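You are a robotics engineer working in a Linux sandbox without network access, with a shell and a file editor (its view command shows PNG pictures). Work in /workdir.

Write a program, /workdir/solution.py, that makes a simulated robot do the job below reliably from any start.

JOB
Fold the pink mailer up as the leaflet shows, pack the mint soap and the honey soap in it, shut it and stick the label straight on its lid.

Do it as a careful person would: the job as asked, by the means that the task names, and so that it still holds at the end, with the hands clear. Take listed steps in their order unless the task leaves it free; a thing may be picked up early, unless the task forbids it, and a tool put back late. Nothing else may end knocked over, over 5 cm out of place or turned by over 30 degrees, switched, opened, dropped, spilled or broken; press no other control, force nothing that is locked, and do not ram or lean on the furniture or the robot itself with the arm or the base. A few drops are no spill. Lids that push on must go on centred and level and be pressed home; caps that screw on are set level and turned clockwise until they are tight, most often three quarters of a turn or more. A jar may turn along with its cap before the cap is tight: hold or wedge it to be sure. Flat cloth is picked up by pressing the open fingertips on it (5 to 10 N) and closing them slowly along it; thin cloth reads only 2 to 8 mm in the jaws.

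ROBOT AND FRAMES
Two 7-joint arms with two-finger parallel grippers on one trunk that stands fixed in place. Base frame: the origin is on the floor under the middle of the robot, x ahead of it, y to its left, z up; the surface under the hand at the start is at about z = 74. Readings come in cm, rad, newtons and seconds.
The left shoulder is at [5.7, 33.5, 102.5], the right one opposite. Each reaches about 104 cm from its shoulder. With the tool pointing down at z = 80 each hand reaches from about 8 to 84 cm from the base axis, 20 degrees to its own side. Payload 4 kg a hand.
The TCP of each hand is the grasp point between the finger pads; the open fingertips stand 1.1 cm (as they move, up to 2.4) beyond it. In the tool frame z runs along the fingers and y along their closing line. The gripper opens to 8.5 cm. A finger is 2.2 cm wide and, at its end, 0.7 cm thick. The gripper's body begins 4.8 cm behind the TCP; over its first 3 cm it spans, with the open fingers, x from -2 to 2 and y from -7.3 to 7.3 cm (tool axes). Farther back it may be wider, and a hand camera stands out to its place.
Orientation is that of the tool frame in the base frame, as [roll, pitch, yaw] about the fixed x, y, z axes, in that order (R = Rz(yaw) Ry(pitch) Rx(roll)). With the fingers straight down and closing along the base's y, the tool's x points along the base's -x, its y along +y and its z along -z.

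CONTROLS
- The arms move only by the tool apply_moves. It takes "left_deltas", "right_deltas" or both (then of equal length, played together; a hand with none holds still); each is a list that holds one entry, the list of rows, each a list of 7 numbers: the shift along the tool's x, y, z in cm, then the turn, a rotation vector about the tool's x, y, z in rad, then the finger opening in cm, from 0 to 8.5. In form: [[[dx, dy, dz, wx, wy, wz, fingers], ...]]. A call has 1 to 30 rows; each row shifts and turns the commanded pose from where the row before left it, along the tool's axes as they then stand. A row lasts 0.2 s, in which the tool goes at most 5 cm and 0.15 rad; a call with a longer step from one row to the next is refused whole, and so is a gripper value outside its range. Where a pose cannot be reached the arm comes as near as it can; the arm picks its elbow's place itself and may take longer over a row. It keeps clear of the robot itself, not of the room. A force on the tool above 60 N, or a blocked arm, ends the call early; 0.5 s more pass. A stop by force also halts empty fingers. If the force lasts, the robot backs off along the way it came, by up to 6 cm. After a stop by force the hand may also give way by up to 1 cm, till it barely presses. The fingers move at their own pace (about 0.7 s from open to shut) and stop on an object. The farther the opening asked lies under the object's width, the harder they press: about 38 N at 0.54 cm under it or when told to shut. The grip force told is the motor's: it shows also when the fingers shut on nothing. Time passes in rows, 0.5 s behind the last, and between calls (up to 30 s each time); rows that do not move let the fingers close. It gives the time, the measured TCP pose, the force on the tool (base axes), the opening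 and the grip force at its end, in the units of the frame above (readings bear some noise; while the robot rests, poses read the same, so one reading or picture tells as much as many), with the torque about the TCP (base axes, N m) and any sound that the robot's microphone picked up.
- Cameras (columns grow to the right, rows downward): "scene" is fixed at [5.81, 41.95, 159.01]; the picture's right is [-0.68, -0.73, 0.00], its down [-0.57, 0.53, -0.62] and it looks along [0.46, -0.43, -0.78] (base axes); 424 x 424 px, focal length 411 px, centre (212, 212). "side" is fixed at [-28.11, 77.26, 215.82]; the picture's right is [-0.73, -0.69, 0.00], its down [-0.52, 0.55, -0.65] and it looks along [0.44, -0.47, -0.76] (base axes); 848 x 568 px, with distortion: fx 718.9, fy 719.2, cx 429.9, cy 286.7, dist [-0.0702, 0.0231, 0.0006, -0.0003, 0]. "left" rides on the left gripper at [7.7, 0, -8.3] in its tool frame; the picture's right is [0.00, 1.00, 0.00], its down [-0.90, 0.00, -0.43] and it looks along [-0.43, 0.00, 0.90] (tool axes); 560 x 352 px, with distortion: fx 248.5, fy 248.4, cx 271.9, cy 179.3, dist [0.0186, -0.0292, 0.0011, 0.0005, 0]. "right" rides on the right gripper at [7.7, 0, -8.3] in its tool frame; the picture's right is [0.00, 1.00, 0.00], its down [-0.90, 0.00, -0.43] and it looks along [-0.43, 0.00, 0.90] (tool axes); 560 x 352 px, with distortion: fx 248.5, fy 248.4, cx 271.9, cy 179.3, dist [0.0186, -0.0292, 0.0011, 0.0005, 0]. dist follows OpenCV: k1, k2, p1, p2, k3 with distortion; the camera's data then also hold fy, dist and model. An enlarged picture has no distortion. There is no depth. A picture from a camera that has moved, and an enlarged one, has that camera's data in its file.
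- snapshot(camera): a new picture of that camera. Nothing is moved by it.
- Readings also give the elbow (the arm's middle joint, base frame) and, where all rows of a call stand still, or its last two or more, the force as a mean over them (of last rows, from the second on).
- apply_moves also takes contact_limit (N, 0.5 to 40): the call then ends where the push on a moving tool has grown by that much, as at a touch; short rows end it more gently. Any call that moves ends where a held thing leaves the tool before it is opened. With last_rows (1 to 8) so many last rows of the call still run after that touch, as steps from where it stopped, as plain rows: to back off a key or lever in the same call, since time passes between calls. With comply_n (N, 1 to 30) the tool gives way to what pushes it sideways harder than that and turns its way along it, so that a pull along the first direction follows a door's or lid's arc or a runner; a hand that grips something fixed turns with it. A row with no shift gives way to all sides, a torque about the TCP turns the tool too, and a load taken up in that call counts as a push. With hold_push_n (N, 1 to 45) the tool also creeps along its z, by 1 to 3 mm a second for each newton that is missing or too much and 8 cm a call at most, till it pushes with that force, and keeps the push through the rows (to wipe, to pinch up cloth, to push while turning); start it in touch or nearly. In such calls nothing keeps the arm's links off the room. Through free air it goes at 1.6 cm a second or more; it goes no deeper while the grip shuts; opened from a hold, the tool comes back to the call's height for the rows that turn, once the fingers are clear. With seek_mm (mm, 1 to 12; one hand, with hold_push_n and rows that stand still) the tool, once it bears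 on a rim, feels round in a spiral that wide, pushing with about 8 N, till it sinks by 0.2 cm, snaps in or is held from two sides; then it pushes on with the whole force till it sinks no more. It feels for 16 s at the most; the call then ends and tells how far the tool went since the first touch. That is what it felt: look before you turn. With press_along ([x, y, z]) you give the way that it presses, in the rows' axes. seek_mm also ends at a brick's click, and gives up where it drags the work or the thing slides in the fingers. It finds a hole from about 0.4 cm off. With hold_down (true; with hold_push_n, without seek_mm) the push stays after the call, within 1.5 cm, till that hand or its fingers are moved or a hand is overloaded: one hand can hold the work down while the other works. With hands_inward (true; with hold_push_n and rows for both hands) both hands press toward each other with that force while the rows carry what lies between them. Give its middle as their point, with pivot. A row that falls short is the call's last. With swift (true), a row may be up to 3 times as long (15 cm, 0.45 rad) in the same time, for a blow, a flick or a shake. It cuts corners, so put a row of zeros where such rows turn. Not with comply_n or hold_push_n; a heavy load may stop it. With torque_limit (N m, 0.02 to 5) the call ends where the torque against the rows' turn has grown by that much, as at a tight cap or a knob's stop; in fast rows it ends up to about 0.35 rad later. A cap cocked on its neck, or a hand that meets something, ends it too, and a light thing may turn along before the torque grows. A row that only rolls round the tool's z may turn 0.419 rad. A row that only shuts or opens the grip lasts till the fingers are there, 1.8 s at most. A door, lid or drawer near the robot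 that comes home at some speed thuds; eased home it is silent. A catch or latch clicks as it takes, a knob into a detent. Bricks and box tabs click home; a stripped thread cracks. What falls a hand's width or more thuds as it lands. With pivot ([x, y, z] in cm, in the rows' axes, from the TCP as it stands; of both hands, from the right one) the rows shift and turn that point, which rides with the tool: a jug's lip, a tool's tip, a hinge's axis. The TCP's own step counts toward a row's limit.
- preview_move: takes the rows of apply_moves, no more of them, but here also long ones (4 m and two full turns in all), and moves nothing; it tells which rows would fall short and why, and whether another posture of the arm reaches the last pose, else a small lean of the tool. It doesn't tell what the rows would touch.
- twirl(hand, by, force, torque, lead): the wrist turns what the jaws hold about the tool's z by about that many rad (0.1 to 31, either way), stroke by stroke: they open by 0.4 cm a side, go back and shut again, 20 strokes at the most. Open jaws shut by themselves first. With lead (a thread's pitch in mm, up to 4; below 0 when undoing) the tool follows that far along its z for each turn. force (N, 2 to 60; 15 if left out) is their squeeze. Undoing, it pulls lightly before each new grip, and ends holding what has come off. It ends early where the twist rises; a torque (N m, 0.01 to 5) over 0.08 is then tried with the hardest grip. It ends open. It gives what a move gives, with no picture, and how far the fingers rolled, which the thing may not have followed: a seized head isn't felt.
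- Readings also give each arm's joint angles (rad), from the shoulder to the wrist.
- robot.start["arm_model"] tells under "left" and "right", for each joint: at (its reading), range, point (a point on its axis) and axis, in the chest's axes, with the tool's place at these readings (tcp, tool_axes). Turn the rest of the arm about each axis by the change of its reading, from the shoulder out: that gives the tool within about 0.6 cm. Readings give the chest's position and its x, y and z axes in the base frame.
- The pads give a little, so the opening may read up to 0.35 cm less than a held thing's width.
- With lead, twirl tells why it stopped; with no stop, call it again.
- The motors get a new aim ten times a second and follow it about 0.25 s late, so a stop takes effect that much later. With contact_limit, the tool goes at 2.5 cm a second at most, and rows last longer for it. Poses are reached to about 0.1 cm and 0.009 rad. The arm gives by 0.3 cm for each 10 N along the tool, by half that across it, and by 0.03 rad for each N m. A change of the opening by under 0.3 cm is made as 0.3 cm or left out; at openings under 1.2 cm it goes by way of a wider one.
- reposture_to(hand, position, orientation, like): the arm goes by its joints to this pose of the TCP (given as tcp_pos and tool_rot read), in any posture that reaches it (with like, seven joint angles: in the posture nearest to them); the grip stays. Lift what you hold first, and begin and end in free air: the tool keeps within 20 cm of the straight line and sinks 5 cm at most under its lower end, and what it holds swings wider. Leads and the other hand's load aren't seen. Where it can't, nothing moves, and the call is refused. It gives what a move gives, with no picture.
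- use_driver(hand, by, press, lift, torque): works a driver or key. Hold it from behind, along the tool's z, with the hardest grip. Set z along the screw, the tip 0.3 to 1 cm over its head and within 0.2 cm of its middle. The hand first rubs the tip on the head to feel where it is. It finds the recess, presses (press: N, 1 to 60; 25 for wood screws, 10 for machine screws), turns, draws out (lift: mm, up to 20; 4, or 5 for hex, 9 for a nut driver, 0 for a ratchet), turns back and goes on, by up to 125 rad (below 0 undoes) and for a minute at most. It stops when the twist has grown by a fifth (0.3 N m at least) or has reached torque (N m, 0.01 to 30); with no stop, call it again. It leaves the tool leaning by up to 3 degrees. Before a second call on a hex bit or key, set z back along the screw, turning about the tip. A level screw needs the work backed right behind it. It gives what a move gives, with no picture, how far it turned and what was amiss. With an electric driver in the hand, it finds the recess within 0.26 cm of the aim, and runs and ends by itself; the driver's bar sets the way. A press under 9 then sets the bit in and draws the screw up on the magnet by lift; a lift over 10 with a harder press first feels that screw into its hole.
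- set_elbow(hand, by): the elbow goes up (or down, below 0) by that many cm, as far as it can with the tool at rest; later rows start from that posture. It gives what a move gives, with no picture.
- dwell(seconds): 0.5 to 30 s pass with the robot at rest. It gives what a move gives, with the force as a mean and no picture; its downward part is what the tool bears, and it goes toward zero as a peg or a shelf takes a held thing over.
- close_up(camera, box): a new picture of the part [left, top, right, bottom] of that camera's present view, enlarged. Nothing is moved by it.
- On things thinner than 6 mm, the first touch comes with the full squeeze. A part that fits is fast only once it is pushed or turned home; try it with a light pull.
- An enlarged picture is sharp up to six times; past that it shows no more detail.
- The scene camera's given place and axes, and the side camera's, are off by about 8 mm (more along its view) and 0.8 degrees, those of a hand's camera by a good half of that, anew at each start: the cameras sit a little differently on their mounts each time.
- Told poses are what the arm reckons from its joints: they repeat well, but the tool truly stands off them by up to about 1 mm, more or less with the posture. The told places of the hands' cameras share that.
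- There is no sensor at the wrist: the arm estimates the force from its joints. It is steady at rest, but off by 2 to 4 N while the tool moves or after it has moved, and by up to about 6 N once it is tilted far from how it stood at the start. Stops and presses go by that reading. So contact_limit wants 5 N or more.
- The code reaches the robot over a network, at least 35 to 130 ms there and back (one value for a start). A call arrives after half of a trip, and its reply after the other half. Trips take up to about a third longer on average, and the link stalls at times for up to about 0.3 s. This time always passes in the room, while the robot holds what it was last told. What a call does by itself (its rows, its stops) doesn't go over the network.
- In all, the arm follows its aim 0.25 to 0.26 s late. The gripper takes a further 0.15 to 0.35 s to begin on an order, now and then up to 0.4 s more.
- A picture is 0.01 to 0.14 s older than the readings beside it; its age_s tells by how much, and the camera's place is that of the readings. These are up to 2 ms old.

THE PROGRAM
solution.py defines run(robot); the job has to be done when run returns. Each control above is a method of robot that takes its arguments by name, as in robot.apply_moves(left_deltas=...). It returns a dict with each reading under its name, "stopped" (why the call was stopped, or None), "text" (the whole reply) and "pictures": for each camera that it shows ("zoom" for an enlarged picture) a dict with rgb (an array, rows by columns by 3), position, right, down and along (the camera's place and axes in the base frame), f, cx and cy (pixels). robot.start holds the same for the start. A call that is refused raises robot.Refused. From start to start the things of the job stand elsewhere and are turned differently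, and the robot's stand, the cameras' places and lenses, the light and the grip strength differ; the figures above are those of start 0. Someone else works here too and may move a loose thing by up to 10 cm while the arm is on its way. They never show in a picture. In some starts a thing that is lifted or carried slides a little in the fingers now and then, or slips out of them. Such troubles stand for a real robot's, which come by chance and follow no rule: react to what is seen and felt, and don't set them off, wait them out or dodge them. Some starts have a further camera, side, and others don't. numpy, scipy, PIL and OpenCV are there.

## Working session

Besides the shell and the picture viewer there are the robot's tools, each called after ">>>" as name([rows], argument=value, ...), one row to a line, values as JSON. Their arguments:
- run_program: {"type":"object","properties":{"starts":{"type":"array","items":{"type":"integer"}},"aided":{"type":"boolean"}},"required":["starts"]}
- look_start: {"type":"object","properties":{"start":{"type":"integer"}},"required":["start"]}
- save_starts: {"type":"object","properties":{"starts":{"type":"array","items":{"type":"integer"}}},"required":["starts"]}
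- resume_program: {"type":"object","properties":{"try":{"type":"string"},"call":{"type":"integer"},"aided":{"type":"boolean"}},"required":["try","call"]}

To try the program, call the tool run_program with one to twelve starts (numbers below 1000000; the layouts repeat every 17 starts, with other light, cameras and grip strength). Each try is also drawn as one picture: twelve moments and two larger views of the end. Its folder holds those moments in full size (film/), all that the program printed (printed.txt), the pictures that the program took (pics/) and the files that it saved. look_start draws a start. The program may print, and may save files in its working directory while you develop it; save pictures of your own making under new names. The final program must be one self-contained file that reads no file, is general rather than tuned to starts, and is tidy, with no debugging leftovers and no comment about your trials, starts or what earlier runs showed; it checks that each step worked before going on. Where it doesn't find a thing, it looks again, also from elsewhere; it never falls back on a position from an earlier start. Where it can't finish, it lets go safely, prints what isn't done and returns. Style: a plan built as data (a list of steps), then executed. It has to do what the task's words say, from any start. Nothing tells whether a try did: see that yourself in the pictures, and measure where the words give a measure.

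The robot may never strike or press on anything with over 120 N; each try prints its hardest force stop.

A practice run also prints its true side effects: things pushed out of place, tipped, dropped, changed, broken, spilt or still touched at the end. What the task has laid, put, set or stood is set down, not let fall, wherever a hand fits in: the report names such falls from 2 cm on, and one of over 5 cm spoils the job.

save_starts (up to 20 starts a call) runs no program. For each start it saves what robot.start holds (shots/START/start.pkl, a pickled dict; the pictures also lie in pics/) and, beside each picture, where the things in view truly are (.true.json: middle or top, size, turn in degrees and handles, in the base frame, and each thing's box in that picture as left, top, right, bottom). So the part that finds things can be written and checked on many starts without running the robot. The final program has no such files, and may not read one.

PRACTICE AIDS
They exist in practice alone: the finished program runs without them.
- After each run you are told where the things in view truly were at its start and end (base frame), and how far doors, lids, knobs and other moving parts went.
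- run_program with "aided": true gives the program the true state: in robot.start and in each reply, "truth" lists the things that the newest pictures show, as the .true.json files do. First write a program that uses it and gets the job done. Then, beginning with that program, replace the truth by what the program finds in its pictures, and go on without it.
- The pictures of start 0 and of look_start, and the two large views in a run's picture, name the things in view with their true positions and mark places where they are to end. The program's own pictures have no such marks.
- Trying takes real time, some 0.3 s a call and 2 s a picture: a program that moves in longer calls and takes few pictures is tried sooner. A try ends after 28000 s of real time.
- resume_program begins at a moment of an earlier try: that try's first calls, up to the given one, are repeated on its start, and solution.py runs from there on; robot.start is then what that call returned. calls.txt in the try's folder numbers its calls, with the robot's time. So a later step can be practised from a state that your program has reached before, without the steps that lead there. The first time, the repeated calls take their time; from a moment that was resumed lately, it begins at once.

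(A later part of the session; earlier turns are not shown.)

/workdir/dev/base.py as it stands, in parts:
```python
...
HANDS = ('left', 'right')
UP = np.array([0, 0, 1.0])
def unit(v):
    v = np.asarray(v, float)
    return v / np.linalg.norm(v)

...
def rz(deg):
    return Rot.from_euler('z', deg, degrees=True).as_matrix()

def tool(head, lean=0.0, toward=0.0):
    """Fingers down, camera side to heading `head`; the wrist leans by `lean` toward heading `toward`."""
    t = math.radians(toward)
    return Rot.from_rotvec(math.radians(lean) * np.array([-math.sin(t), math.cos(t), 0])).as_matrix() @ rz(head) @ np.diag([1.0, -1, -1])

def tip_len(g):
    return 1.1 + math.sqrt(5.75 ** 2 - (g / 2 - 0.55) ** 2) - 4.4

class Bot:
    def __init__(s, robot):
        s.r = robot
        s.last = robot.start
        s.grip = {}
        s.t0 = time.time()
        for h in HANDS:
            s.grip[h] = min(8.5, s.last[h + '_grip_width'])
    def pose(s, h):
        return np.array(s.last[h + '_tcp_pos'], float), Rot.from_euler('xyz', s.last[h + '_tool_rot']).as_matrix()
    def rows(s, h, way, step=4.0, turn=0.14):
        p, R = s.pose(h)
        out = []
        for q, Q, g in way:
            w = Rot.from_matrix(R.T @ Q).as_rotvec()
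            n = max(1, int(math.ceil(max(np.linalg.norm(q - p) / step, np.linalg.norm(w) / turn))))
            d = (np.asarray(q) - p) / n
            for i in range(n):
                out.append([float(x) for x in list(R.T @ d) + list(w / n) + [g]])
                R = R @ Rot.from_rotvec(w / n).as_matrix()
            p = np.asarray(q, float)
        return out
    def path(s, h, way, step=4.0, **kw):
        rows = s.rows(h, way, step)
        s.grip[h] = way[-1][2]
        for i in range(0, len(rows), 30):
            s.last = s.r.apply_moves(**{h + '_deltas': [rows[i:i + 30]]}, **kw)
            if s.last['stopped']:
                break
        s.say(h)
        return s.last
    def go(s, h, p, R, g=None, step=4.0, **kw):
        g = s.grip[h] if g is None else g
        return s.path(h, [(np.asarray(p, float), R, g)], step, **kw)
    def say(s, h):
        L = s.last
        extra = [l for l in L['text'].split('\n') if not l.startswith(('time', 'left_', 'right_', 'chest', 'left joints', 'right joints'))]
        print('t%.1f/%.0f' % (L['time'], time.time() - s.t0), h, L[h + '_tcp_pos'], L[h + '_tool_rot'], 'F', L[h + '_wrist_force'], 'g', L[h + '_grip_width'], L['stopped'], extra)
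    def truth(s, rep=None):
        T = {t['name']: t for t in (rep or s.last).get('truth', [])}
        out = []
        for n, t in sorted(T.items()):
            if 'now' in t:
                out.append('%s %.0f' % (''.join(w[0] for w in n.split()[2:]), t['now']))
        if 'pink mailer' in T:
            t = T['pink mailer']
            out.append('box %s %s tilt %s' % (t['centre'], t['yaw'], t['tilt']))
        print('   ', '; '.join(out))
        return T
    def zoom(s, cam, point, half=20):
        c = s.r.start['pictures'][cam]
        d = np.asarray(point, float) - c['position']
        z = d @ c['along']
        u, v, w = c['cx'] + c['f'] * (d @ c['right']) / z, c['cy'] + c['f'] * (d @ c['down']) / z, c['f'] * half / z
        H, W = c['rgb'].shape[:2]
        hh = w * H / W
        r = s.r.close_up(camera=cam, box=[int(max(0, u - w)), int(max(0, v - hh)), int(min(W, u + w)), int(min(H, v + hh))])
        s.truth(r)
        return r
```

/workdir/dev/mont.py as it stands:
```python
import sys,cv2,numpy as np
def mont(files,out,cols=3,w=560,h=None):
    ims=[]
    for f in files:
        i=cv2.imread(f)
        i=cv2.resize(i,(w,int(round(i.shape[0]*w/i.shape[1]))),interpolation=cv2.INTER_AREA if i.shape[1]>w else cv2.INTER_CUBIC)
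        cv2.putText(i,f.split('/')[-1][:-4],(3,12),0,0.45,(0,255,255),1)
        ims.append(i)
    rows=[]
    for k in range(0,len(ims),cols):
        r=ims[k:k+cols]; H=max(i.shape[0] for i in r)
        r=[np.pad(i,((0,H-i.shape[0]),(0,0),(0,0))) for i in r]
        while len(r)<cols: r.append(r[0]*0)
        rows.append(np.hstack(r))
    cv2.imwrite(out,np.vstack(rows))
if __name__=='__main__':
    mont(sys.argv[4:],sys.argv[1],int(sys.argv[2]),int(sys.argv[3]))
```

```bash
cd /workdir; d=$(ls -d runs/* | tail -1); cat $d/printed.txt; python3 dev/mont.py pics/m.png 3 600 $(ls $d/pics/*.png | tail -n +5)
```

```text
t2.1/1 right [44.97, -29.95, 104.97] [3.14, 0.002, -3.141] F [1.5, 0.5, -0.4] g 8.51 None []
t4.3/3 left [51.13, 9.39, 99.09] [3.141, -0.312, -3.136] F [0.4, -1.0, -1.1] g 8.51 None ['left hand out of reach, approached as far as the arm can: row 6 (row 6: joint 1 at its end (1 is at the shoulder); short by 3.5 cm and 0.052 rad)']
t6.5/5 left [41.36, 3.69, 81.95] [-3.135, -0.036, -3.138] F [-0.1, -0.6, -0.8] g 0.0 None ['left hand out of reach, approached as far as the arm can: row 6 (row 6: joint 1 at its end (1 is at the shoulder); short by 2.4 cm and 0.035 rad)']
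t8.7/7 left [41.31, 3.79, 80.18] [-3.131, -0.016, -3.131] F [0.2, -1.8, -0.3] g 0.0 None ['left hand out of reach, approached as far as the arm can: row 8 (row 8: joint 1 at its end (1 is at the shoulder); short by 0.4 cm and 0.0 rad)']
    bw -0; fw 0; lbe 0; lfe -0; low -0; lwt -0; l -0; rbe 0; rfe -0; row -0; rwt -0; box [40.3, 3.2, 74.1] -92.0 tilt 0
t9.9/8 left [41.33, 3.81, 80.18] [-3.131, -0.019, -3.129] F [0.3, -1.9, -0.2] g 0.0 None []
t11.1/9 left [41.33, 3.81, 80.18] [-3.131, -0.019, -3.129] F [0.2, -2.0, -0.2] g 0.0 None []
t12.3/10 left [41.33, 3.81, 80.18] [-3.131, -0.019, -3.129] F [0.1, -1.9, -0.3] g 0.0 None []
t13.5/11 left [41.33, 3.78, 80.09] [-3.131, -0.019, -3.129] F [0.1, -1.4, 0.1] g 0.0 None []
t14.7/11 left [41.32, 3.79, 80.06] [-3.131, -0.019, -3.129] F [0.3, -1.2, 0.0] g 0.0 None []
t15.9/12 left [41.33, 3.8, 79.93] [-3.131, -0.019, -3.129] F [-0.2, -1.8, 0.0] g 0.0 None []
t17.1/13 left [41.31, 3.8, 79.83] [-3.131, -0.019, -3.129] F [0.1, -1.5, 0.3] g 0.0 None []
t18.2/14 left [41.31, 3.8, 79.84] [-3.131, -0.019, -3.129] F [0.2, -1.6, 0.4] g 0.0 None []
t19.4/15 left [41.31, 3.8, 79.84] [-3.131, -0.019, -3.129] F [0.1, -1.7, 0.3] g 0.0 None []
t20.2/15 left [41.31, 3.78, 81.82] [-3.131, -0.018, -3.129] F [0.0, -0.9, -1.7] g 0.0 None []
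t21.5/16 left [41.15, 3.79, 80.59] [-3.127, -0.016, -3.13] F [0.3, -0.5, -0.2] g 8.51 None ['left hand out of reach, approached as far as the arm can: row 1 (row 1: joint 1 at its end (1 is at the shoulder); short by 1.3 cm and 0.017 rad)']
t23.1/17 left [41.18, 3.83, 79.49] [-3.126, -0.01, -3.121] F [1.5, -0.4, -0.4] g 8.51 None ['left hand out of reach, approached as far as the arm can: row 5 (row 5: joint 1 at its end (1 is at the shoulder); short by 0.4 cm and 0.017 rad)']
t24.3/18 left [41.27, 3.89, 78.44] [-3.128, -0.01, -3.121] F [1.6, -0.7, 0.1] g 8.51 None []
t25.1/18 left [40.87, 3.9, 78.3] [-3.126, -0.01, -3.121] F [1.0, -0.1, -0.1] g 8.51 None ['left hand out of reach, approached as far as the arm can: row 1 (row 1: joint 1 at its end (1 is at the shoulder); short by 0.5 cm and 0.0 rad)']
    bw -0; fw 0; lbe 0; lfe -0; low -0; lwt -0; l -0; rbe 0; rfe -0; row -0; rwt -0; box [40.3, 3.2, 74.1] -92.0 tilt 0
    bw -0; fw 0; lbe 0; lfe -0; low -0; lwt -0; l -0; rbe 0; rfe -0; row -0; rwt -0; box [40.3, 3.2, 74.1] -92.0 tilt 0
t27.0/20 left [41.0, 3.93, 76.76] [-3.124, -0.007, 2.896] F [0.2, 0.7, -0.1] g 8.51 None ['left hand out of reach, approached as far as the arm can: row 6 (row 6: joint 1 at its end (1 is at the shoulder); short by 0.0 cm and 0.017 rad)']
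    bw -0; fw 0; lbe 0; lfe -0; low -0; lwt -0; l -0; rbe 0; rfe -0; row -0; rwt -0; box [40.3, 3.2, 74.1] -92.0 tilt 0
    bw -0; fw 0; lbe 0; lfe -0; low -0; lwt -0; l -0; rbe 0; rfe -0; row -0; rwt -0; box [40.3, 3.2, 74.1] -92.0 tilt 0
t28.3/21 left [40.9, 4.01, 82.8] [-3.124, -0.005, 2.887] F [1.8, -1.1, -1.2] g 8.51 None []
    bw -0; fw 0; lbe 0; lfe -0; low -0; lwt -0; l -0; rbe 0; rfe -0; row -0; rwt -0; box [40.3, 3.2, 74.1] -92.0 tilt 0
```

View /workdir/pics/m.png

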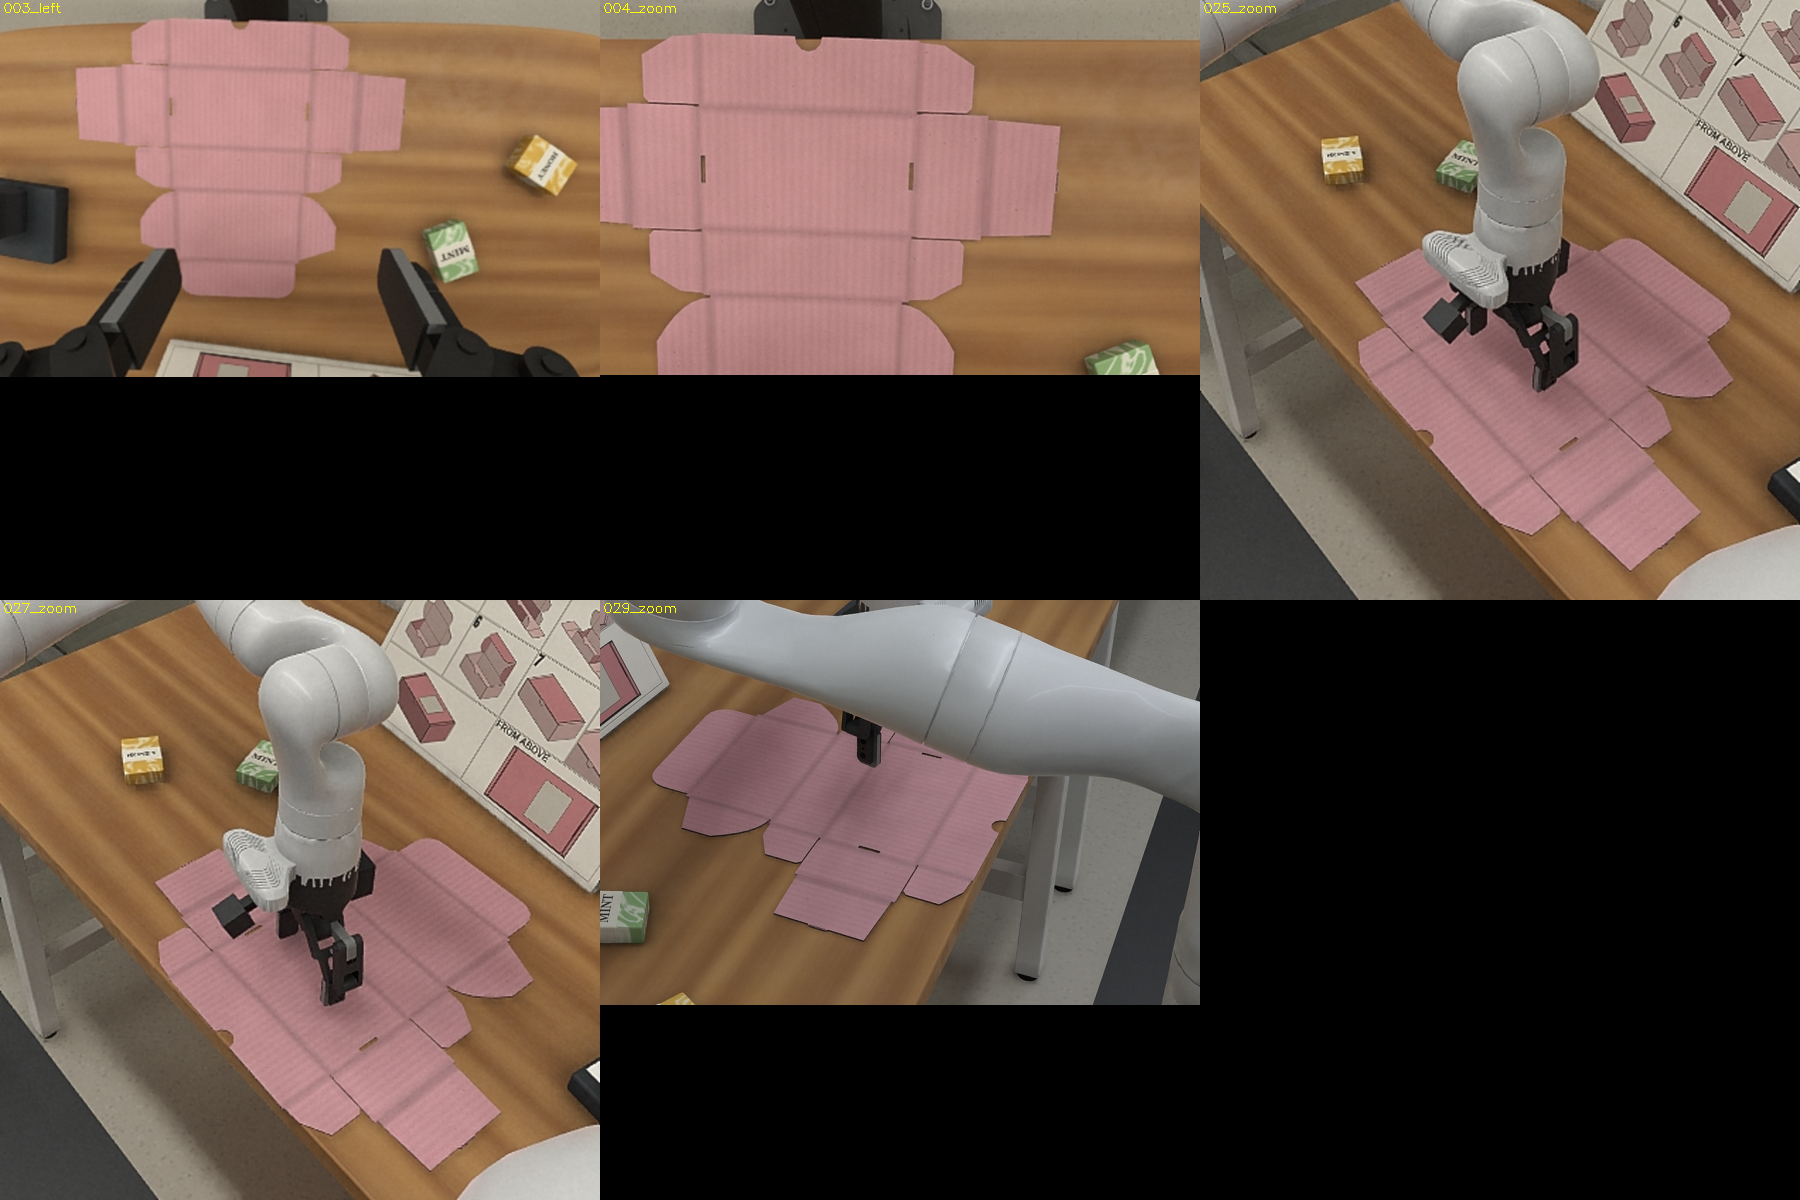

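```bash
cd /workdir; python3 -c "
import pickle,numpy as np
for s in range(17):
    st=pickle.load(open(f'shots/{s}/start.pkl','rb'))
    print(s, st['left_joint angles'], st['right_joint angles'])
for s in (0,8):
    st=pickle.load(open(f'shots/{s}/start.pkl','rb'))
    print(st['arm_model']['left'])
"
python3 -c "import mujoco" ; python3 -c "import matplotlib; print(matplotlib.__version__)"; which gcc g++
```

```text
0 [-0.571, 0.742, -1.292, 1.468, 0.712, 1.463, 2.419] [-0.286, 0.553, -0.869, 1.546, 0.438, 1.246, 2.491]
1 [-0.71, 0.688, -1.176, 1.517, 0.644, 1.368, 2.627] [0.124, 0.611, -0.586, 1.229, 0.326, 1.395, 2.456]
2 [0.262, 0.531, 0.726, 1.335, -0.349, 1.403, -2.69] [0.454, 0.443, -0.225, 1.386, 0.099, 1.325, 2.459]
3 [0.038, 0.506, 0.679, 1.491, -0.325, 1.26, -2.463] [0.803, 0.379, -0.005, 1.473, 0.002, 1.288, 2.335]
4 [0.171, 0.274, 0.806, 1.529, -0.199, 1.424, -2.494] [0.752, 0.333, -0.035, 1.48, 0.012, 1.326, 2.356]
5 [-0.504, 0.562, -1.124, 1.559, 0.517, 1.349, 2.466] [0.096, 0.623, -0.597, 1.321, 0.347, 1.3, 2.445]
6 [-0.424, 0.365, -0.838, 1.433, 0.271, 1.463, 2.73] [0.002, 0.579, -0.695, 1.285, 0.361, 1.4, 2.47]
7 [-0.197, 0.564, -0.841, 1.442, 0.426, 1.323, 2.47] [-0.881, 0.621, -1.571, 1.578, 0.62, 1.566, 2.447]
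8 [2.429, -0.778, 1.422, 1.491, 0.782, 1.731, 2.234] [0.225, 0.648, -0.485, 1.229, 0.295, 1.332, 2.447]
9 [-0.12, 0.559, -0.723, 1.471, 0.377, 1.255, 2.499] [-0.126, 0.579, -0.77, 1.44, 0.408, 1.285, 2.463]
10 [0.124, 0.613, -0.585, 1.248, 0.33, 1.375, 2.454] [0.384, 0.733, 1.141, 1.361, -0.66, 1.452, -2.414]
11 [-0.574, 0.424, -1.049, 1.484, 0.36, 1.449, 2.655] [0.002, 0.592, -0.696, 1.312, 0.372, 1.367, 2.457]
12 [-0.255, 0.347, -0.618, 1.466, 0.201, 1.391, 2.773] [-0.113, 0.34, -0.763, 1.531, 0.239, 1.367, 2.471]
13 [-0.686, 0.726, -1.19, 1.473, 0.677, 1.396, 2.611] [0.159, 0.616, -0.515, 1.293, 0.3, 1.306, 2.471]
14 [-0.054, 0.534, -0.693, 1.316, 0.335, 1.407, 2.519] [-0.443, 0.546, -1.052, 1.536, 0.483, 1.339, 2.482]
15 [-0.653, 0.529, -1.211, 1.604, 0.506, 1.363, 2.519] [0.031, 0.585, -0.682, 1.243, 0.358, 1.431, 2.464]
16 [-0.147, 0.616, -0.86, 1.414, 0.468, 1.325, 2.407] [-0.276, 0.494, -0.888, 1.367, 0.379, 1.454, 2.546]
{'at': [-0.57107, 0.74211, -1.29224, 1.46695, 0.71244, 1.46293, 2.4185], 'range': [[-3.05433, 3.05433], [-2.19911, 2.19911], [-3.05433, 3.05433], [0.03491, 2.53073], [-3.05433, 3.05433], [-2.04204, 2.04204], [-3.05433, 3.05433]], 'point': [[6.0, 33.0, -12.84], [5.71, 33.45, 0.0], [17.33, 41.67, 15.51], [29.0, 48.97, 31.43], [44.25, 34.87, 29.58], [52.14, 27.89, 28.43], [52.12, 27.88, 11.69]], 'axis': [[0.0, 0.0, -1.0], [-0.5406, 0.8413, 0.0], [0.5686, 0.3653, 0.7371], [0.4476, 0.6144, -0.6498], [0.7454, -0.6577, -0.1084], [0.6616, 0.7499, 0.0001], [-0.0006, 0.0006, -1.0]], 'slides': [False, False, False, False, False, False, False], 'tcp': [52.11, 27.89, -2.52], 'tool_axes': [[-1.0, -0.0002, 0.0006], [-0.0002, 1.0, 0.0006], [-0.0006, 0.0006, -1.0]]}
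{'at': [2.42915, -0.77911, 1.42262, 1.49086, 0.78156, 1.73119, 2.23367], 'range': [[-3.05433, 3.05433], [-2.19911, 2.19911], [-3.05433, 3.05433], [0.03491, 2.53073], [-3.05433, 3.05433], [-2.04204, 2.04204], [-3.05433, 3.05433]], 'point': [[6.0, 33.0, -12.84], [6.35, 32.59, 0.0], [17.95, 41.77, 14.97], [28.74, 51.22, 30.38], [41.0, 34.78, 34.17], [47.43, 26.53, 35.86], [47.42, 26.52, 19.12]], 'axis': [[0.0, 0.0, -1.0], [0.6537, -0.7567, 0.0], [0.5317, 0.4593, 0.7116], [0.6291, 0.3484, -0.6949], [0.6077, -0.7778, 0.1602], [0.788, 0.6157, 0.0005], [0.0006, -0.0001, -1.0]], 'slides': [False, False, False, False, False, False, False], 'tcp': [47.43, 26.52, 4.91], 'tool_axes': [[-1.0, -0.0005, -0.0006], [-0.0005, 1.0, -0.0001], [0.0006, -0.0001, -1.0]]}Traceback (most recent call last):
  File "<string>", line 1, in <module>
    import matplotlib; print(matplotlib.__version__)
    ^^^^^^^^^^^^^^^^^
ModuleNotFoundError: No module named 'matplotlib'
which: no gcc in (/usr/local/sbin:/usr/local/bin:/usr/sbin:/usr/bin:/sbin:/bin)
which: no g++ in (/usr/local/sbin:/usr/local/bin:/usr/sbin:/usr/bin:/sbin:/bin)
```

```bash
cd /workdir; cat >> dev/base.py <<'EOF'

class Arm:
    def __init__(s, start, h):
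        m = start['arm_model'][h]
        s.at = np.array(m['at']); s.rng = np.array(m['range'])
        s.pt = np.array(m['point']) + start['chest position']; s.ax = np.array([unit(a) for a in m['axis']])
        s.tcp = np.array(m['tcp']) + start['chest position']; s.R = np.array(m['tool_axes']).T
    def fk(s, q):
        R, t = np.eye(3), np.zeros(3)
        P, A = [], []
        turns = Rot.from_rotvec(s.ax * (np.asarray(q) - s.at)[:, None]).as_matrix()
        for p, a, Q in zip(s.pt, s.ax, turns):
            P.append(R @ p + t); A.append(R @ a)
            t = t + R @ (p - Q @ p); R = R @ Q
        return R @ s.tcp + t, R @ s.R, np.array(P), np.array(A)
    def ik(s, p, R, q, rest=None, iters=60):
        q = np.array(q, float)
        for i in range(iters):
            x, X, P, A = s.fk(q)
            e = np.r_[(p - x) / 30, Rot.from_matrix(R @ X.T).as_rotvec()]
            J = np.vstack([np.cross(A, x - P).T / 30, A.T])
            Ji = J.T @ np.linalg.inv(J @ J.T + 1e-3 * np.eye(6))
            d = Ji @ e
            if rest is not None and i < iters - 8:
                d += (np.eye(7) - Ji @ J) @ (0.2 * (rest - q) * np.array([1, 1, 1, 0, .3, .3, 0]))
            q = np.clip(q + d * min(1, 0.4 / (np.abs(d).max() + 1e-9)), s.rng[:, 0] + 0.03, s.rng[:, 1] - 0.03)
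            if np.abs(d).max() < 1e-4: break
        x, X, P, A = s.fk(q)
        return q, np.linalg.norm(p - x) + 30 * np.linalg.norm(Rot.from_matrix(R @ X.T).as_rotvec())

REST = np.array([-0.2, 0.55, -0.8, 1.45, 0.4, 1.3, 2.45])
def home(b):
    for h, s in (('left', 1), ('right', -1)):
        p, R = np.array([45, s * 28, 103.0]), tool(180)
        q, e = Arm(b.r.start, h).ik(p, R, REST, REST)
        b.last = b.r.reposture_to(hand=h, position=p.tolist(), orientation=Rot.from_matrix(R).as_euler('xyz').tolist(), like=q.tolist())
        b.say(h); print(q, e, b.last[h + '_joint angles'])
EOF
cat > solution.py <<'EOF'
import sys; sys.path.insert(0,'/workdir/dev')
from base import *
def run(robot):
    b = Bot(robot)
    c = np.array([40.3, 3.2, 74.0]); M = rz(-2)
    W = lambda x, y, z: c + M @ np.array([x, y, z])
    home(b)
    b.go('left', W(0, 0, 6), tool(180), 0)
    b.go('left', W(0, 0, 2), tool(180), 0, step=0.3, contact_limit=5)
    for i in range(2):
        b.last = robot.apply_moves(left_deltas=[[[0,0,0,0,0,0,0]]*3]); b.say('left')
    for i in range(4):
        b.last = robot.apply_moves(left_deltas=[[[0,0,0.1,0,0,0,0],[0,0,0,0,0,0,0],[0,0,0,0,0,0,0]]]); b.say('left')
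    for i in range(2):
        b.last = robot.apply_moves(left_deltas=[[[0,0,0,0,0,0,0]]*3]); b.say('left')
    b.last = robot.apply_moves(left_deltas=[[[0,0,-2,0,0,0,0]]*1]); b.say('left')
    b.go('left', W(0, 0, 3), tool(180), 8.5)
    b.go('left', W(0, 0, 0), tool(180), 8.5, step=0.3, contact_limit=5)
    b.last = robot.apply_moves(left_deltas=[[[0,0,0,0,0,0,8.5]]*3], hold_push_n=8); b.say('left')
    b.last = robot.apply_moves(left_deltas=[[[1,0,0,0,0,0,8.5]]*3], hold_push_n=8); b.say('left')
    b.truth()
    b.last = robot.apply_moves(left_deltas=[[[0,0,0,0,0,-0.05,8.5]]*6], hold_push_n=8); b.say('left')
    b.truth()
    b.last = robot.apply_moves(left_deltas=[[[0,0,-2,0,0,0,8.5]]*3]); b.say('left')
    b.zoom('scene', c, 30)
EOF
```

```text
(no output)
```

>>> run_program(starts=[8], aided=true)

```text
start 8: the program ran to its end; ended at 36 s after 20 calls; force stops 0; side effects: none; picture: runs/005_start8/film.png
truly, at the start (base frame, cm): pink mailer middle [40.3, 3.2, 74.1], turned -92.0 degrees; mint soap middle [58.4, 30.7, 75.0], turned -158.0 degrees; pink mailer inside top [40.7, 3.2, 74.2], turned -92.0 degrees; honey soap middle [47.1, 41.4, 75.0], turned -120.0 degrees; label middle [51.1, -24.7, 81.5], turned -98.0 degrees; pink mailer right lid wing middle [55.4, -7.6, 74.1], turned to 0.0 degrees (shut 90.0, open 0.0); pink mailer right back ear middle [47.5, -8.0, 74.1], turned to 0.0 degrees (shut 90.0, open 0.0); pink mailer lid middle [55.6, 2.7, 74.1], turned to -0.0 degrees (shut 90.0, open 0.0); pink mailer back wall middle [48.0, 3.0, 74.1], turned to -0.0 degrees (shut 90.0, open 0.0); pink mailer tuck flap middle [62.9, 2.5, 74.1], turned to -0.0 degrees (shut 90.0, open 0.0); pink mailer right outer wall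 middle [39.9, -8.7, 74.1], turned to -0.0 degrees (shut 90.0, open 0.0); label stand middle [54.6, -25.2, 77.7], turned -98.0 degrees; pink mailer right wall top middle [39.8, -11.7, 74.1], turned to -0.0 degrees (shut 90.0, open 0.0); pink mailer right inner wall middle [39.7, -14.7, 74.1], turned to -0.0 degrees (shut 90.0, open 0.0); pink mailer left lid wing middle [56.0, 13.0, 74.1], turned to 0.0 degrees (shut 90.0, open 0.0); pink mailer right front ear middle [32.4, -7.5, 74.1], turned to -0.0 degrees (shut 90.0, open 0.0)
truly, at the end (base frame, cm): pink mailer middle [37.8, 2.9, 74.1], turned -91.0 degrees; mint soap middle [58.4, 30.7, 75.0], turned -158.0 degrees; pink mailer inside top [38.2, 2.9, 74.2], turned -91.0 degrees; honey soap middle [47.1, 41.4, 75.0], turned -120.0 degrees; label middle [51.1, -24.7, 81.5], turned -98.0 degrees; pink mailer front wall middle [30.2, 3.1, 74.1], turned to 0.1 degrees (shut 90.0, open 0.0); pink mailer back wall middle [45.5, 2.8, 74.1], turned to 0.0 degrees (shut 90.0, open 0.0); pink mailer left outer wall middle [38.1, 14.8, 74.1], turned to 0.0 degrees (shut 90.0, open 0.0); pink mailer right outer wall middle [37.6, -9.0, 74.1], turned to 0.0 degrees (shut 90.0, open 0.0); pink mailer left front ear middle [30.5, 14.0, 74.1], turned to 0.0 degrees (shut 90.0, open 0.0); pink mailer right front ear middle [30.1, -7.9, 74.1], turned to 0.0 degrees (shut 90.0, open 0.0); pink mailer left back ear middle [45.6, 13.7, 74.1], turned to 0.0 degrees (shut 90.0, open 0.0); pink mailer right back ear middle [45.1, -8.2, 74.1], turned to 0.0 degrees (shut 90.0, open 0.0); pink mailer left wall top middle [38.1, 17.9, 74.1], turned to 0.0 degrees (shut 90.0, open 0.0); pink mailer right wall top middle [37.5, -12.0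, 74.1], turned to -0.0 degrees (shut 90.0, open 0.0); pink mailer lid middle [53.1, 2.6, 74.1], turned to -0.0 degrees (shut 90.0, open 0.0)
truly, parts that move: pink mailer right lid wing turns from 90 (shut) to 0 (open) degrees: 0 at the start, 0 to 0 on the way, 0 at the end; pink mailer right back ear turns from 90 (shut) to 0 (open) degrees: 0 at the start, 0 to 0 on the way, 0 at the end; pink mailer lid turns from 90 (shut) to 0 (open) degrees: -0 at the start, -0 to -0 on the way, -0 at the end; pink mailer back wall turns from 90 (shut) to 0 (open) degrees: -0 at the start, -0 to -0 on the way, 0 at the end; pink mailer tuck flap turns from 90 (shut) to 0 (open) degrees: -0 at the start, -0 to -0 on the way, -0 at the end; pink mailer right outer wall turns from 90 (shut) to 0 (open) degrees: -0 at the start, -0 to -0 on the way, 0 at the end; pink mailer right wall top turns from 90 (shut) to 0 (open) degrees: -0 at the start, -0 to -0 on the way, -0 at the end; pink mailer right inner wall turns from 90 (shut) to 0 (open) degrees: -0 at the start, -0 to -0 on the way, -0 at the end
, -3.138] F [0.3, -0.5, -1.0] g 0.0 None []
t16.5/11 left [40.27, 3.22, 76.55] [-3.14, -0.002, -3.138] F [-0.7, -1.2, -1.2] g 0.0 stopped in row 14 (left hand): the force on the tool changed by as much as was asked; the commanded pose now lies on the row's line, as far along as the tool got ["stopped in row 14 (left hand): the force on the tool changed by as much as was asked; the commanded pose now lies on the row's line, as far along as the tool got"]
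t17.6/13 left [40.29, 3.21, 76.55] [-3.14, -0.002, -3.137] F [-0.3, -1.6, -1.5] g 0.0 None []
t18.8/15 left [40.29, 3.21, 76.55] [-3.14, -0.002, -3.138] F [-0.4, -1.5, -1.5] g 0.0 None []
t20.0/17 left [40.29, 3.21, 76.54] [-3.14, -0.002, -3.137] F [-0.4, -1.2, 0.7] g 0.0 None []
t21.2/18 left [40.29, 3.21, 76.54] [-3.14, -0.002, -3.137] F [-1.0, -0.8, 2.9] g 0.0 None []
t22.4/20 left [40.29, 3.21, 76.53] [-3.14, -0.002, -3.137] F [-1.4, -0.4, 5.0] g 0.0 None []
t23.6/22 left [40.29, 3.21, 76.53] [-3.14, 0.0, -3.137] F [-2.1, 0.1, 7.1] g 0.0 None []
t24.8/24 left [40.29, 3.21, 76.53] [-3.14, 0.0, -3.137] F [-1.9, 0.0, 7.1] g 0.0 None []
t26.0/25 left [40.29, 3.21, 76.53] [-3.14, 0.0, -3.137] F [-1.9, 0.2, 7.1] g 0.0 None []
t26.8/26 left [40.3, 3.22, 78.15] [-3.137, 0.004, 3.138] F [0.0, 0.2, -1.2] g 0.0 None []
t28.1/27 left [40.32, 3.2, 76.96] [-3.14, -0.004, -3.138] F [0.4, -0.5, 0.9] g 8.51 None []
t30.4/30 left [40.37, 3.23, 75.24] [-3.141, -0.004, -3.136] F [-0.2, -0.1, 0.7] g 8.51 stopped in row 8 (left hand): the force on the tool changed by as much as was asked; the commanded pose now lies on the row's line, as far along as the tool got ["stopped in row 8 (left hand): the force on the tool changed by as much as was asked; the commanded pose now lies on the row's line, as far along as the tool got"]
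t31.6/32 left [40.38, 3.21, 75.22] [-3.141, -0.002, -3.136] F [-1.8, 1.2, 8.4] g 8.55 None []
t32.7/34 left [37.63, 3.02, 75.21] [-3.136, 0.009, -3.14] F [4.6, -1.1, 8.1] g 8.55 None []
    bw 0; fw 0; lbe 0; lfe 0; low 0; lwt 0; l -0; rbe 0; rfe 0; row 0; rwt -0; box [37.9, 2.9, 74.1] -91.0 tilt 0
t34.5/37 left [37.46, 3.06, 75.16] [-3.14, 0.002, -2.85] F [1.1, -0.8, 9.0] g 8.65 None []
    bw 0; fw 0; lbe 0; lfe 0; low 0; lwt 0; l -0; rbe 0; rfe 0; row 0; rwt -0; box [37.8, 2.9, 74.1] -91.0 tilt 0
t35.7/38 left [37.34, 3.27, 80.75] [-3.14, 0.002, -2.841] F [-1.1, -0.1, -0.8] g 8.51 None []
    bw 0; fw 0; lbe 0; lfe 0; low 0; lwt 0; l -0; rbe 0; rfe 0; row 0; rwt -0; box [37.8, 2.9, 74.1] -91.0 tilt 0
```

```bash
cd /workdir; d=$(ls -d runs/* | tail -1); head -14 $d/printed.txt
```

```text
t8.0/5 left [45.03, 27.98, 102.97] [3.138, 0.0, 3.14] F [-0.5, -0.6, 0.4] g 8.51 None []
[-0.42  0.3  -0.72  1.64  0.21  1.28  2.8 ] 0.004661641915540181 [-0.412, 0.3, -0.712, 1.637, 0.208, 1.281, 2.805]
t10.4/6 right [45.04, -28.01, 103.07] [3.138, 0.002, -3.138] F [0.6, 0.8, -0.1] g 8.51 None []
[-0.42  0.3  -0.72  1.64  0.21  1.28  2.8 ] 0.00466435765864206 [-0.426, 0.3, -0.723, 1.635, 0.202, 1.281, 2.813]
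t13.0/8 left [40.31, 3.02, 80.17] [-3.14, -0.002, -3.138] F [0.3, -0.5, -1.0] g 0.0 None []
t16.5/11 left [40.27, 3.22, 76.55] [-3.14, -0.002, -3.138] F [-0.7, -1.2, -1.2] g 0.0 stopped in row 14 (left hand): the force on the tool changed by as much as was asked; the commanded pose now lies on the row's line, as far along as the tool got ["stopped in row 14 (left hand): the force on the tool changed by as much as was asked; the commanded pose now lies on the row's line, as far along as the tool got"]
t17.6/13 left [40.29, 3.21, 76.55] [-3.14, -0.002, -3.137] F [-0.3, -1.6, -1.5] g 0.0 None []
t18.8/15 left [40.29, 3.21, 76.55] [-3.14, -0.002, -3.138] F [-0.4, -1.5, -1.5] g 0.0 None []
t20.0/17 left [40.29, 3.21, 76.54] [-3.14, -0.002, -3.137] F [-0.4, -1.2, 0.7] g 0.0 None []
t21.2/18 left [40.29, 3.21, 76.54] [-3.14, -0.002, -3.137] F [-1.0, -0.8, 2.9] g 0.0 None []
t22.4/20 left [40.29, 3.21, 76.53] [-3.14, -0.002, -3.137] F [-1.4, -0.4, 5.0] g 0.0 None []
t23.6/22 left [40.29, 3.21, 76.53] [-3.14, 0.0, -3.137] F [-2.1, 0.1, 7.1] g 0.0 None []
t24.8/24 left [40.29, 3.21, 76.53] [-3.14, 0.0, -3.137] F [-1.9, 0.0, 7.1] g 0.0 None []
t26.0/25 left [40.29, 3.21, 76.53] [-3.14, 0.0, -3.137] F [-1.9, 0.2, 7.1] g 0.0 None []
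```

```bash
cd /workdir; python3 - <<'EOF'
s=open('dev/base.py').read()
a=s.index('class Bot:'); b=s.index('    def say(s, h):')
s=s[:a]+'''class Bot:
    def __init__(s, robot):
        s.r = robot
        s.last = robot.start
        s.t0 = time.time()
        s.cmd = {}
        s.quiet = False
        for h in HANDS:
            s.sync(h)
    def sync(s, h):
        g = s.last[h + '_grip_width']
        s.cmd[h] = s.pose(h) + (0.0 if g < 0.2 else min(8.5, g),)
    def pose(s, h):
        return np.array(s.last[h + '_tcp_pos'], float), Rot.from_euler('xyz', s.last[h + '_tool_rot']).as_matrix()
    def tip(s, h):
        p, R = s.pose(h)
        return p + R[:, 2] * tip_len(s.last[h + '_grip_width'])
    def aim(s, h):
        p, R, g = s.cmd[h]
        return p + R[:, 2] * tip_len(g), R, g
    def force(s, h):
        return np.array(s.last[h + '_wrist_force'])
    def move(s, step=4.0, turn=0.14, rest=0, **kw):
        """left= / right=: lists of (fingertip point, tool axes, opening)."""
        ways = {h: kw.pop(h) for h in HANDS if h in kw}
        ways = {h: [w] if isinstance(w, tuple) else list(w) for h, w in ways.items()}
        m = max(len(w) for w in ways.values())
        seq = {h: [s.aim(h)] for h in ways}
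        for k in range(m):
            leg, n = {}, 1
            for h, way in ways.items():
                p, R, g = seq[h][-1]
                q, Q, G = way[min(k, len(way) - 1)]
                q = np.asarray(q, float)
                w = Rot.from_matrix(R.T @ Q).as_rotvec()
                leg[h] = p, R, g, q, w, G
                n = max(n, math.ceil(max(np.linalg.norm(q - p) / step, np.linalg.norm(w) / turn) - 1e-6))
            for h, (p, R, g, q, w, G) in leg.items():
                seq[h] += [(p + (q - p) * i / n, R @ Rot.from_rotvec(w * i / n).as_matrix(), G) for i in range(1, n + 1)]
        seq = {h: [(p - R[:, 2] * tip_len(g), R, g) for p, R, g in v + [v[-1]] * rest] for h, v in seq.items()}
        total = len(next(iter(seq.values()))) - 1
        for i in range(0, total, 30):
            args = {}
            for h, v in seq.items():
                part = v[i:i + 31]
                args[h + '_deltas'] = [[[float(x) for x in np.r_[a[1].T @ (c[0] - a[0]), Rot.from_matrix(a[1].T @ c[1]).as_rotvec(), c[2]]] for a, c in zip(part, part[1:])]]
            s.last = s.r.apply_moves(**args, **kw)
            for h, v in seq.items():
                s.cmd[h] = v[min(i + 30, total)]
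            if s.last['stopped'] or 'out of reach' in s.last['text']:
                for h, v in seq.items():
                    part = v[i:i + 31]
                    x = s.pose(h)[0]
                    best = None
                    for a, c in zip(part, part[1:]):
                        d = c[0] - a[0]
                        t = np.clip((x - a[0]) @ d / max(d @ d, 1e-9), 0, 1)
                        e = np.linalg.norm(a[0] + t * d - x)
                        if best is None or e < best[0]:
                            best = e, (a[0] + t * d, a[1] @ Rot.from_rotvec(t * Rot.from_matrix(a[1].T @ c[1]).as_rotvec()).as_matrix(), c[2])
                    s.cmd[h] = best[1]
                    if 'out of reach' in s.last['text']: s.sync(h)
                break
        if not s.quiet or 'out of reach' in s.last['text']:
            for h in ways:
                s.say(h)
        return s.last['stopped']
    def touch(s, h, down=2.0, press=0.0, limit=5):
        p, R, g = s.aim(h)
        s.move(**{h: (p - UP * down, R, g)}, step=0.3, contact_limit=limit)
        z = s.tip(h)[2]
        if press:
            p, R, g = s.aim(h)
            s.move(**{h: (p - UP * press, R, g)})
        return z
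'''+s[b:]
s=s.replace("""extra = [l for l in L['text'].split('\\n')""","""extra = [l[:150] for l in L['text'].split('\\n')""")
s=s.replace("""L[h + '_tcp_pos'], L[h + '_tool_rot'], 'F', L[h + '_wrist_force'], 'g', L[h + '_grip_width'], L['stopped'], extra)""","""s.loc(s.tip(h)), 'err', s.pose(h)[0] - s.cmd[h][0], 'F', L[h + '_wrist_force'], 'g', L[h + '_grip_width'], ['touch' if 'as much as was asked' in e else e for e in extra])
    def loc(s, p):
        return p""")
s=s.replace("b.say(h); print(q, e, b.last[h + '_joint angles'])","b.sync(h)")
s=s.replace("""                out.append('%s %.0f' % (''.join(w[0] for w in n.split()[2:]), t['now']))""","""                if abs(t['now']) > 0.6: out.append('%s %.0f' % (''.join(w[0] for w in n.split()[2:]) + ('g' if 'wing' in n else ''), t['now']))""")
open('dev/base.py','w').write(s)
EOF
cat > solution.py <<'EOF'
import sys; sys.path.insert(0,'/workdir/dev')
from base import *
def run(robot):
    b = Bot(robot)
    c = np.array([40.3, 3.2, 74.0]); M = rz(-2)
    W = lambda x, y, z: c + M @ np.array([x, y, z])
    b.loc = lambda p: M.T @ (p - c)
    home(b)
    RL = tool(178, 0, 90)
    b.move(left=[(W(0, 5, 8), RL, 0), (W(0, 5, 1), RL, 0)])
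    b.touch('left', 2, 0.8)
    # right front ear edge
    RR = tool(178)
    b.move(right=[(W(-7.0, -15.5, 8), RR, 0), (W(-7.0, -15.5, 1), RR, 0)])
    z = b.touch('right', 2) - 74
    b.zoom('scene', W(-5,-10,2), 15)
    for y in (-14.5, -14.2, -14.0, -13.8):
        b.move(right=(W(-7, y, z), RR, 0), step=0.3); b.truth()
    b.zoom('scene', W(-5,-10,2), 15)
    for a in (5, 10, 20, 30, 45, 60):
        r = 4.0
        b.move(right=(W(-7, -9.0 - 0.8 - r * math.cos(math.radians(a)), z + r * math.sin(math.radians(a))), RR, 0), step=0.2); b.truth()
    b.zoom('scene', W(-5,-10,2), 15)
EOF
```

```text
(no output)
```

>>> run_program(starts=[8], aided=true)

```text
start 8: the program ran to its end; ended at 34 s after 20 calls; force stops 0; side effects: so mailer is still touched; picture: runs/006_start8/film.png
truly, at the start (base frame, cm): pink mailer middle [40.3, 3.2, 74.1], turned -92.0 degrees; mint soap middle [58.4, 30.7, 75.0], turned -158.0 degrees; pink mailer inside top [40.7, 3.2, 74.2], turned -92.0 degrees; honey soap middle [47.1, 41.4, 75.0], turned -120.0 degrees; label middle [51.1, -24.7, 81.5], turned -98.0 degrees; pink mailer right lid wing middle [55.4, -7.6, 74.1], turned to 0.0 degrees (shut 90.0, open 0.0); pink mailer right back ear middle [47.5, -8.0, 74.1], turned to 0.0 degrees (shut 90.0, open 0.0); pink mailer lid middle [55.6, 2.7, 74.1], turned to -0.0 degrees (shut 90.0, open 0.0); pink mailer back wall middle [48.0, 3.0, 74.1], turned to -0.0 degrees (shut 90.0, open 0.0); pink mailer tuck flap middle [62.9, 2.5, 74.1], turned to -0.0 degrees (shut 90.0, open 0.0); pink mailer right outer wall middle [39.9, -8.7, 74.1], turned to -0.0 degrees (shut 90.0, open 0.0); label stand middle [54.6, -25.2, 77.7], turned -98.0 degrees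; pink mailer right wall top middle [39.8, -11.7, 74.1], turned to -0.0 degrees (shut 90.0, open 0.0); pink mailer right inner wall middle [39.7, -14.7, 74.1], turned to -0.0 degrees (shut 90.0, open 0.0); pink mailer left lid wing middle [56.0, 13.0, 74.1], turned to 0.0 degrees (shut 90.0, open 0.0); pink mailer right front ear middle [32.4, -7.5, 74.1], turned to -0.0 degrees (shut 90.0, open 0.0)
truly, at the end (base frame, cm): pink mailer middle [40.3, 3.2, 74.1], turned -92.0 degrees; mint soap middle [58.4, 30.7, 75.0], turned -158.0 degrees; pink mailer inside top [40.7, 3.2, 74.2], turned -92.0 degrees; honey soap middle [47.1, 41.4, 75.0], turned -120.0 degrees; label middle [51.1, -24.7, 81.5], turned -98.0 degrees; pink mailer right front ear middle [32.4, -7.5, 74.1], turned to -0.0 degrees (shut 90.0, open 0.0); pink mailer left outer wall middle [40.7, 15.1, 74.1], turned to 0.0 degrees (shut 90.0, open 0.0); pink mailer right outer wall middle [39.9, -8.7, 74.1], turned to 0.0 degrees (shut 90.0, open 0.0); pink mailer front wall middle [32.7, 3.4, 74.1], turned to 0.0 degrees (shut 90.0, open 0.0); pink mailer back wall middle [48.0, 2.9, 74.1], turned to -0.0 degrees (shut 90.0, open 0.0); pink mailer right wall top middle [39.8, -11.7, 74.1], turned to -0.0 degrees (shut 90.0, open 0.0); pink mailer left front ear middle [33.1, 14.4, 74.1], turned to 0.0 degrees (shut 90.0, open 0.0); pink mailer left back ear middle [48.2, 13.9, 74.1], turned to 0.0 degrees (shut 90.0, open 0.0); pink mailer left wall top middle [40.8, 18.1, 74.1], turned to -0.0 degrees (shut 90.0, open 0.0); pink mailer right inner wall middle [39.8, -14.7, 74.1], turned to -0.0 degrees (shut 90.0, open 0.0); pink mailer left inner wall middle [40.9, 21.1, 74.1], turned to -0.0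 degrees (shut 90.0, open 0.0)
truly, parts that move: pink mailer right lid wing turns from 90 (shut) to 0 (open) degrees: 0 at the start, 0 to 0 on the way, 0 at the end; pink mailer right back ear turns from 90 (shut) to 0 (open) degrees: 0 at the start, 0 to 0 on the way, 0 at the end; pink mailer lid turns from 90 (shut) to 0 (open) degrees: -0 at the start, -0 to -0 on the way, 0 at the end; pink mailer back wall turns from 90 (shut) to 0 (open) degrees: -0 at the start, -0 to -0 on the way, -0 at the end; pink mailer tuck flap turns from 90 (shut) to 0 (open) degrees: -0 at the start, -0 to -0 on the way, -0 at the end; pink mailer right outer wall turns from 90 (shut) to 0 (open) degrees: -0 at the start, -0 to -0 on the way, 0 at the end; pink mailer right wall top turns from 90 (shut) to 0 (open) degrees: -0 at the start, -0 to -0 on the way, -0 at the end; pink mailer right inner wall turns from 90 (shut) to 0 (open) degrees: -0 at the start, -0 to -0 on the way, -0 at the end
t13.2/7 left [-0.18  4.87  1.07] err [-0.18 -0.13  0.07] F [-0.1, -0.3, -1.0] g 0.0 []
t14.8/9 left [-0.16  4.87  0.15] err [-0.15 -0.12  0.  ] F [1.0, -0.7, 0.9] g 0.0 ['touch']
t15.6/10 left [-0.14  4.87  0.12] err [-0.13 -0.12  0.77] F [-2.6, 2.1, 17.6] g 0.0 []
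t18.9/15 right [ -6.97 -15.56   0.96] err [ 0.04 -0.06 -0.04] F [0.1, -1.4, 0.3] g 0.0 []
t20.7/18 right [ -7.01 -15.51  -0.03] err [-0.   -0.01  0.  ] F [0.6, -1.1, 0.5] g 0.0 ['touch']
    box [40.3, 3.2, 74.1] -92.0 tilt 0
t22.3/21 right [ -6.97 -14.57  -0.03] err [ 0.03 -0.07 -0.  ] F [0.5, -0.9, -0.2] g 0.0 []
    box [40.3, 3.2, 74.1] -92.0 tilt 0
t23.9/23 right [ -6.94 -14.24  -0.02] err [ 0.06 -0.05  0.01] F [1.3, -0.1, 1.6] g 0.0 []
    box [40.3, 3.2, 74.1] -92.0 tilt 0
t24.7/24 right [ -7.11 -14.08  -0.01] err [-0.11 -0.08  0.02] F [0.8, -1.2, -0.2] g 0.0 []
    box [40.3, 3.2, 74.1] -92.0 tilt 0
t25.5/25 right [ -7.05 -13.9    0.06] err [-0.05 -0.1   0.09] F [1.2, -3.1, 2.7] g 0.0 []
    box [40.3, 3.2, 74.1] -92.0 tilt 0
    box [40.3, 3.2, 74.1] -92.0 tilt 0
t26.6/27 right [ -7.07 -13.87   0.28] err [-0.07 -0.09 -0.04] F [0.8, -1.1, -1.0] g 0.0 []
    box [40.3, 3.2, 74.1] -92.0 tilt 0
t27.6/28 right [ -7.   -13.82   0.61] err [ 0.01 -0.08 -0.05] F [1.3, -0.9, -1.1] g 0.0 []
    box [40.3, 3.2, 74.1] -92.0 tilt 0
t28.9/31 right [ -6.97 -13.63   1.33] err [ 0.03 -0.07 -0.01] F [0.5, -1.3, -1.4] g 0.0 []
    box [40.3, 3.2, 74.1] -92.0 tilt 0
t30.3/33 right [ -7.   -13.3    1.97] err [-0.   -0.04 -0.  ] F [-0.1, -0.3, -0.6] g 0.0 []
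    box [40.3, 3.2, 74.1] -92.0 tilt 0
t32.1/35 right [ -6.99 -12.68   2.76] err [ 0.02 -0.05 -0.04] F [1.4, -1.1, -1.2] g 0.0 []
    box [40.3, 3.2, 74.1] -92.0 tilt 0
t33.9/38 right [ -7.07 -11.84   3.41] err [-0.06 -0.04 -0.02] F [1.9, -0.2, -1.2] g 0.0 []
    box [40.3, 3.2, 74.1] -92.0 tilt 0
    box [40.3, 3.2, 74.1] -92.0 tilt 0
```

```bash
cd /workdir; cat > dev/show.sh <<'EOF'
#!/bin/bash
# show.sh [cols] [width] [run]
d=${3:-$(ls -d /workdir/runs/* | tail -1)}
python3 /workdir/dev/mont.py /workdir/pics/m.png ${1:-3} ${2:-450} $(ls $d/pics/*.png | grep -v '/000_')
EOF
chmod +x dev/show.sh; dev/show.sh; head -12 $(ls -d runs/* | tail -1)/printed.txt
```

```text
t13.2/7 left [-0.18  4.87  1.07] err [-0.18 -0.13  0.07] F [-0.1, -0.3, -1.0] g 0.0 []
t14.8/9 left [-0.16  4.87  0.15] err [-0.15 -0.12  0.  ] F [1.0, -0.7, 0.9] g 0.0 ['touch']
t15.6/10 left [-0.14  4.87  0.12] err [-0.13 -0.12  0.77] F [-2.6, 2.1, 17.6] g 0.0 []
t18.9/15 right [ -6.97 -15.56   0.96] err [ 0.04 -0.06 -0.04] F [0.1, -1.4, 0.3] g 0.0 []
t20.7/18 right [ -7.01 -15.51  -0.03] err [-0.   -0.01  0.  ] F [0.6, -1.1, 0.5] g 0.0 ['touch']
    box [40.3, 3.2, 74.1] -92.0 tilt 0
t22.3/21 right [ -6.97 -14.57  -0.03] err [ 0.03 -0.07 -0.  ] F [0.5, -0.9, -0.2] g 0.0 []
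    box [40.3, 3.2, 74.1] -92.0 tilt 0
t23.9/23 right [ -6.94 -14.24  -0.02] err [ 0.06 -0.05  0.01] F [1.3, -0.1, 1.6] g 0.0 []
    box [40.3, 3.2, 74.1] -92.0 tilt 0
t24.7/24 right [ -7.11 -14.08  -0.01] err [-0.11 -0.08  0.02] F [0.8, -1.2, -0.2] g 0.0 []
    box [40.3, 3.2, 74.1] -92.0 tilt 0
```

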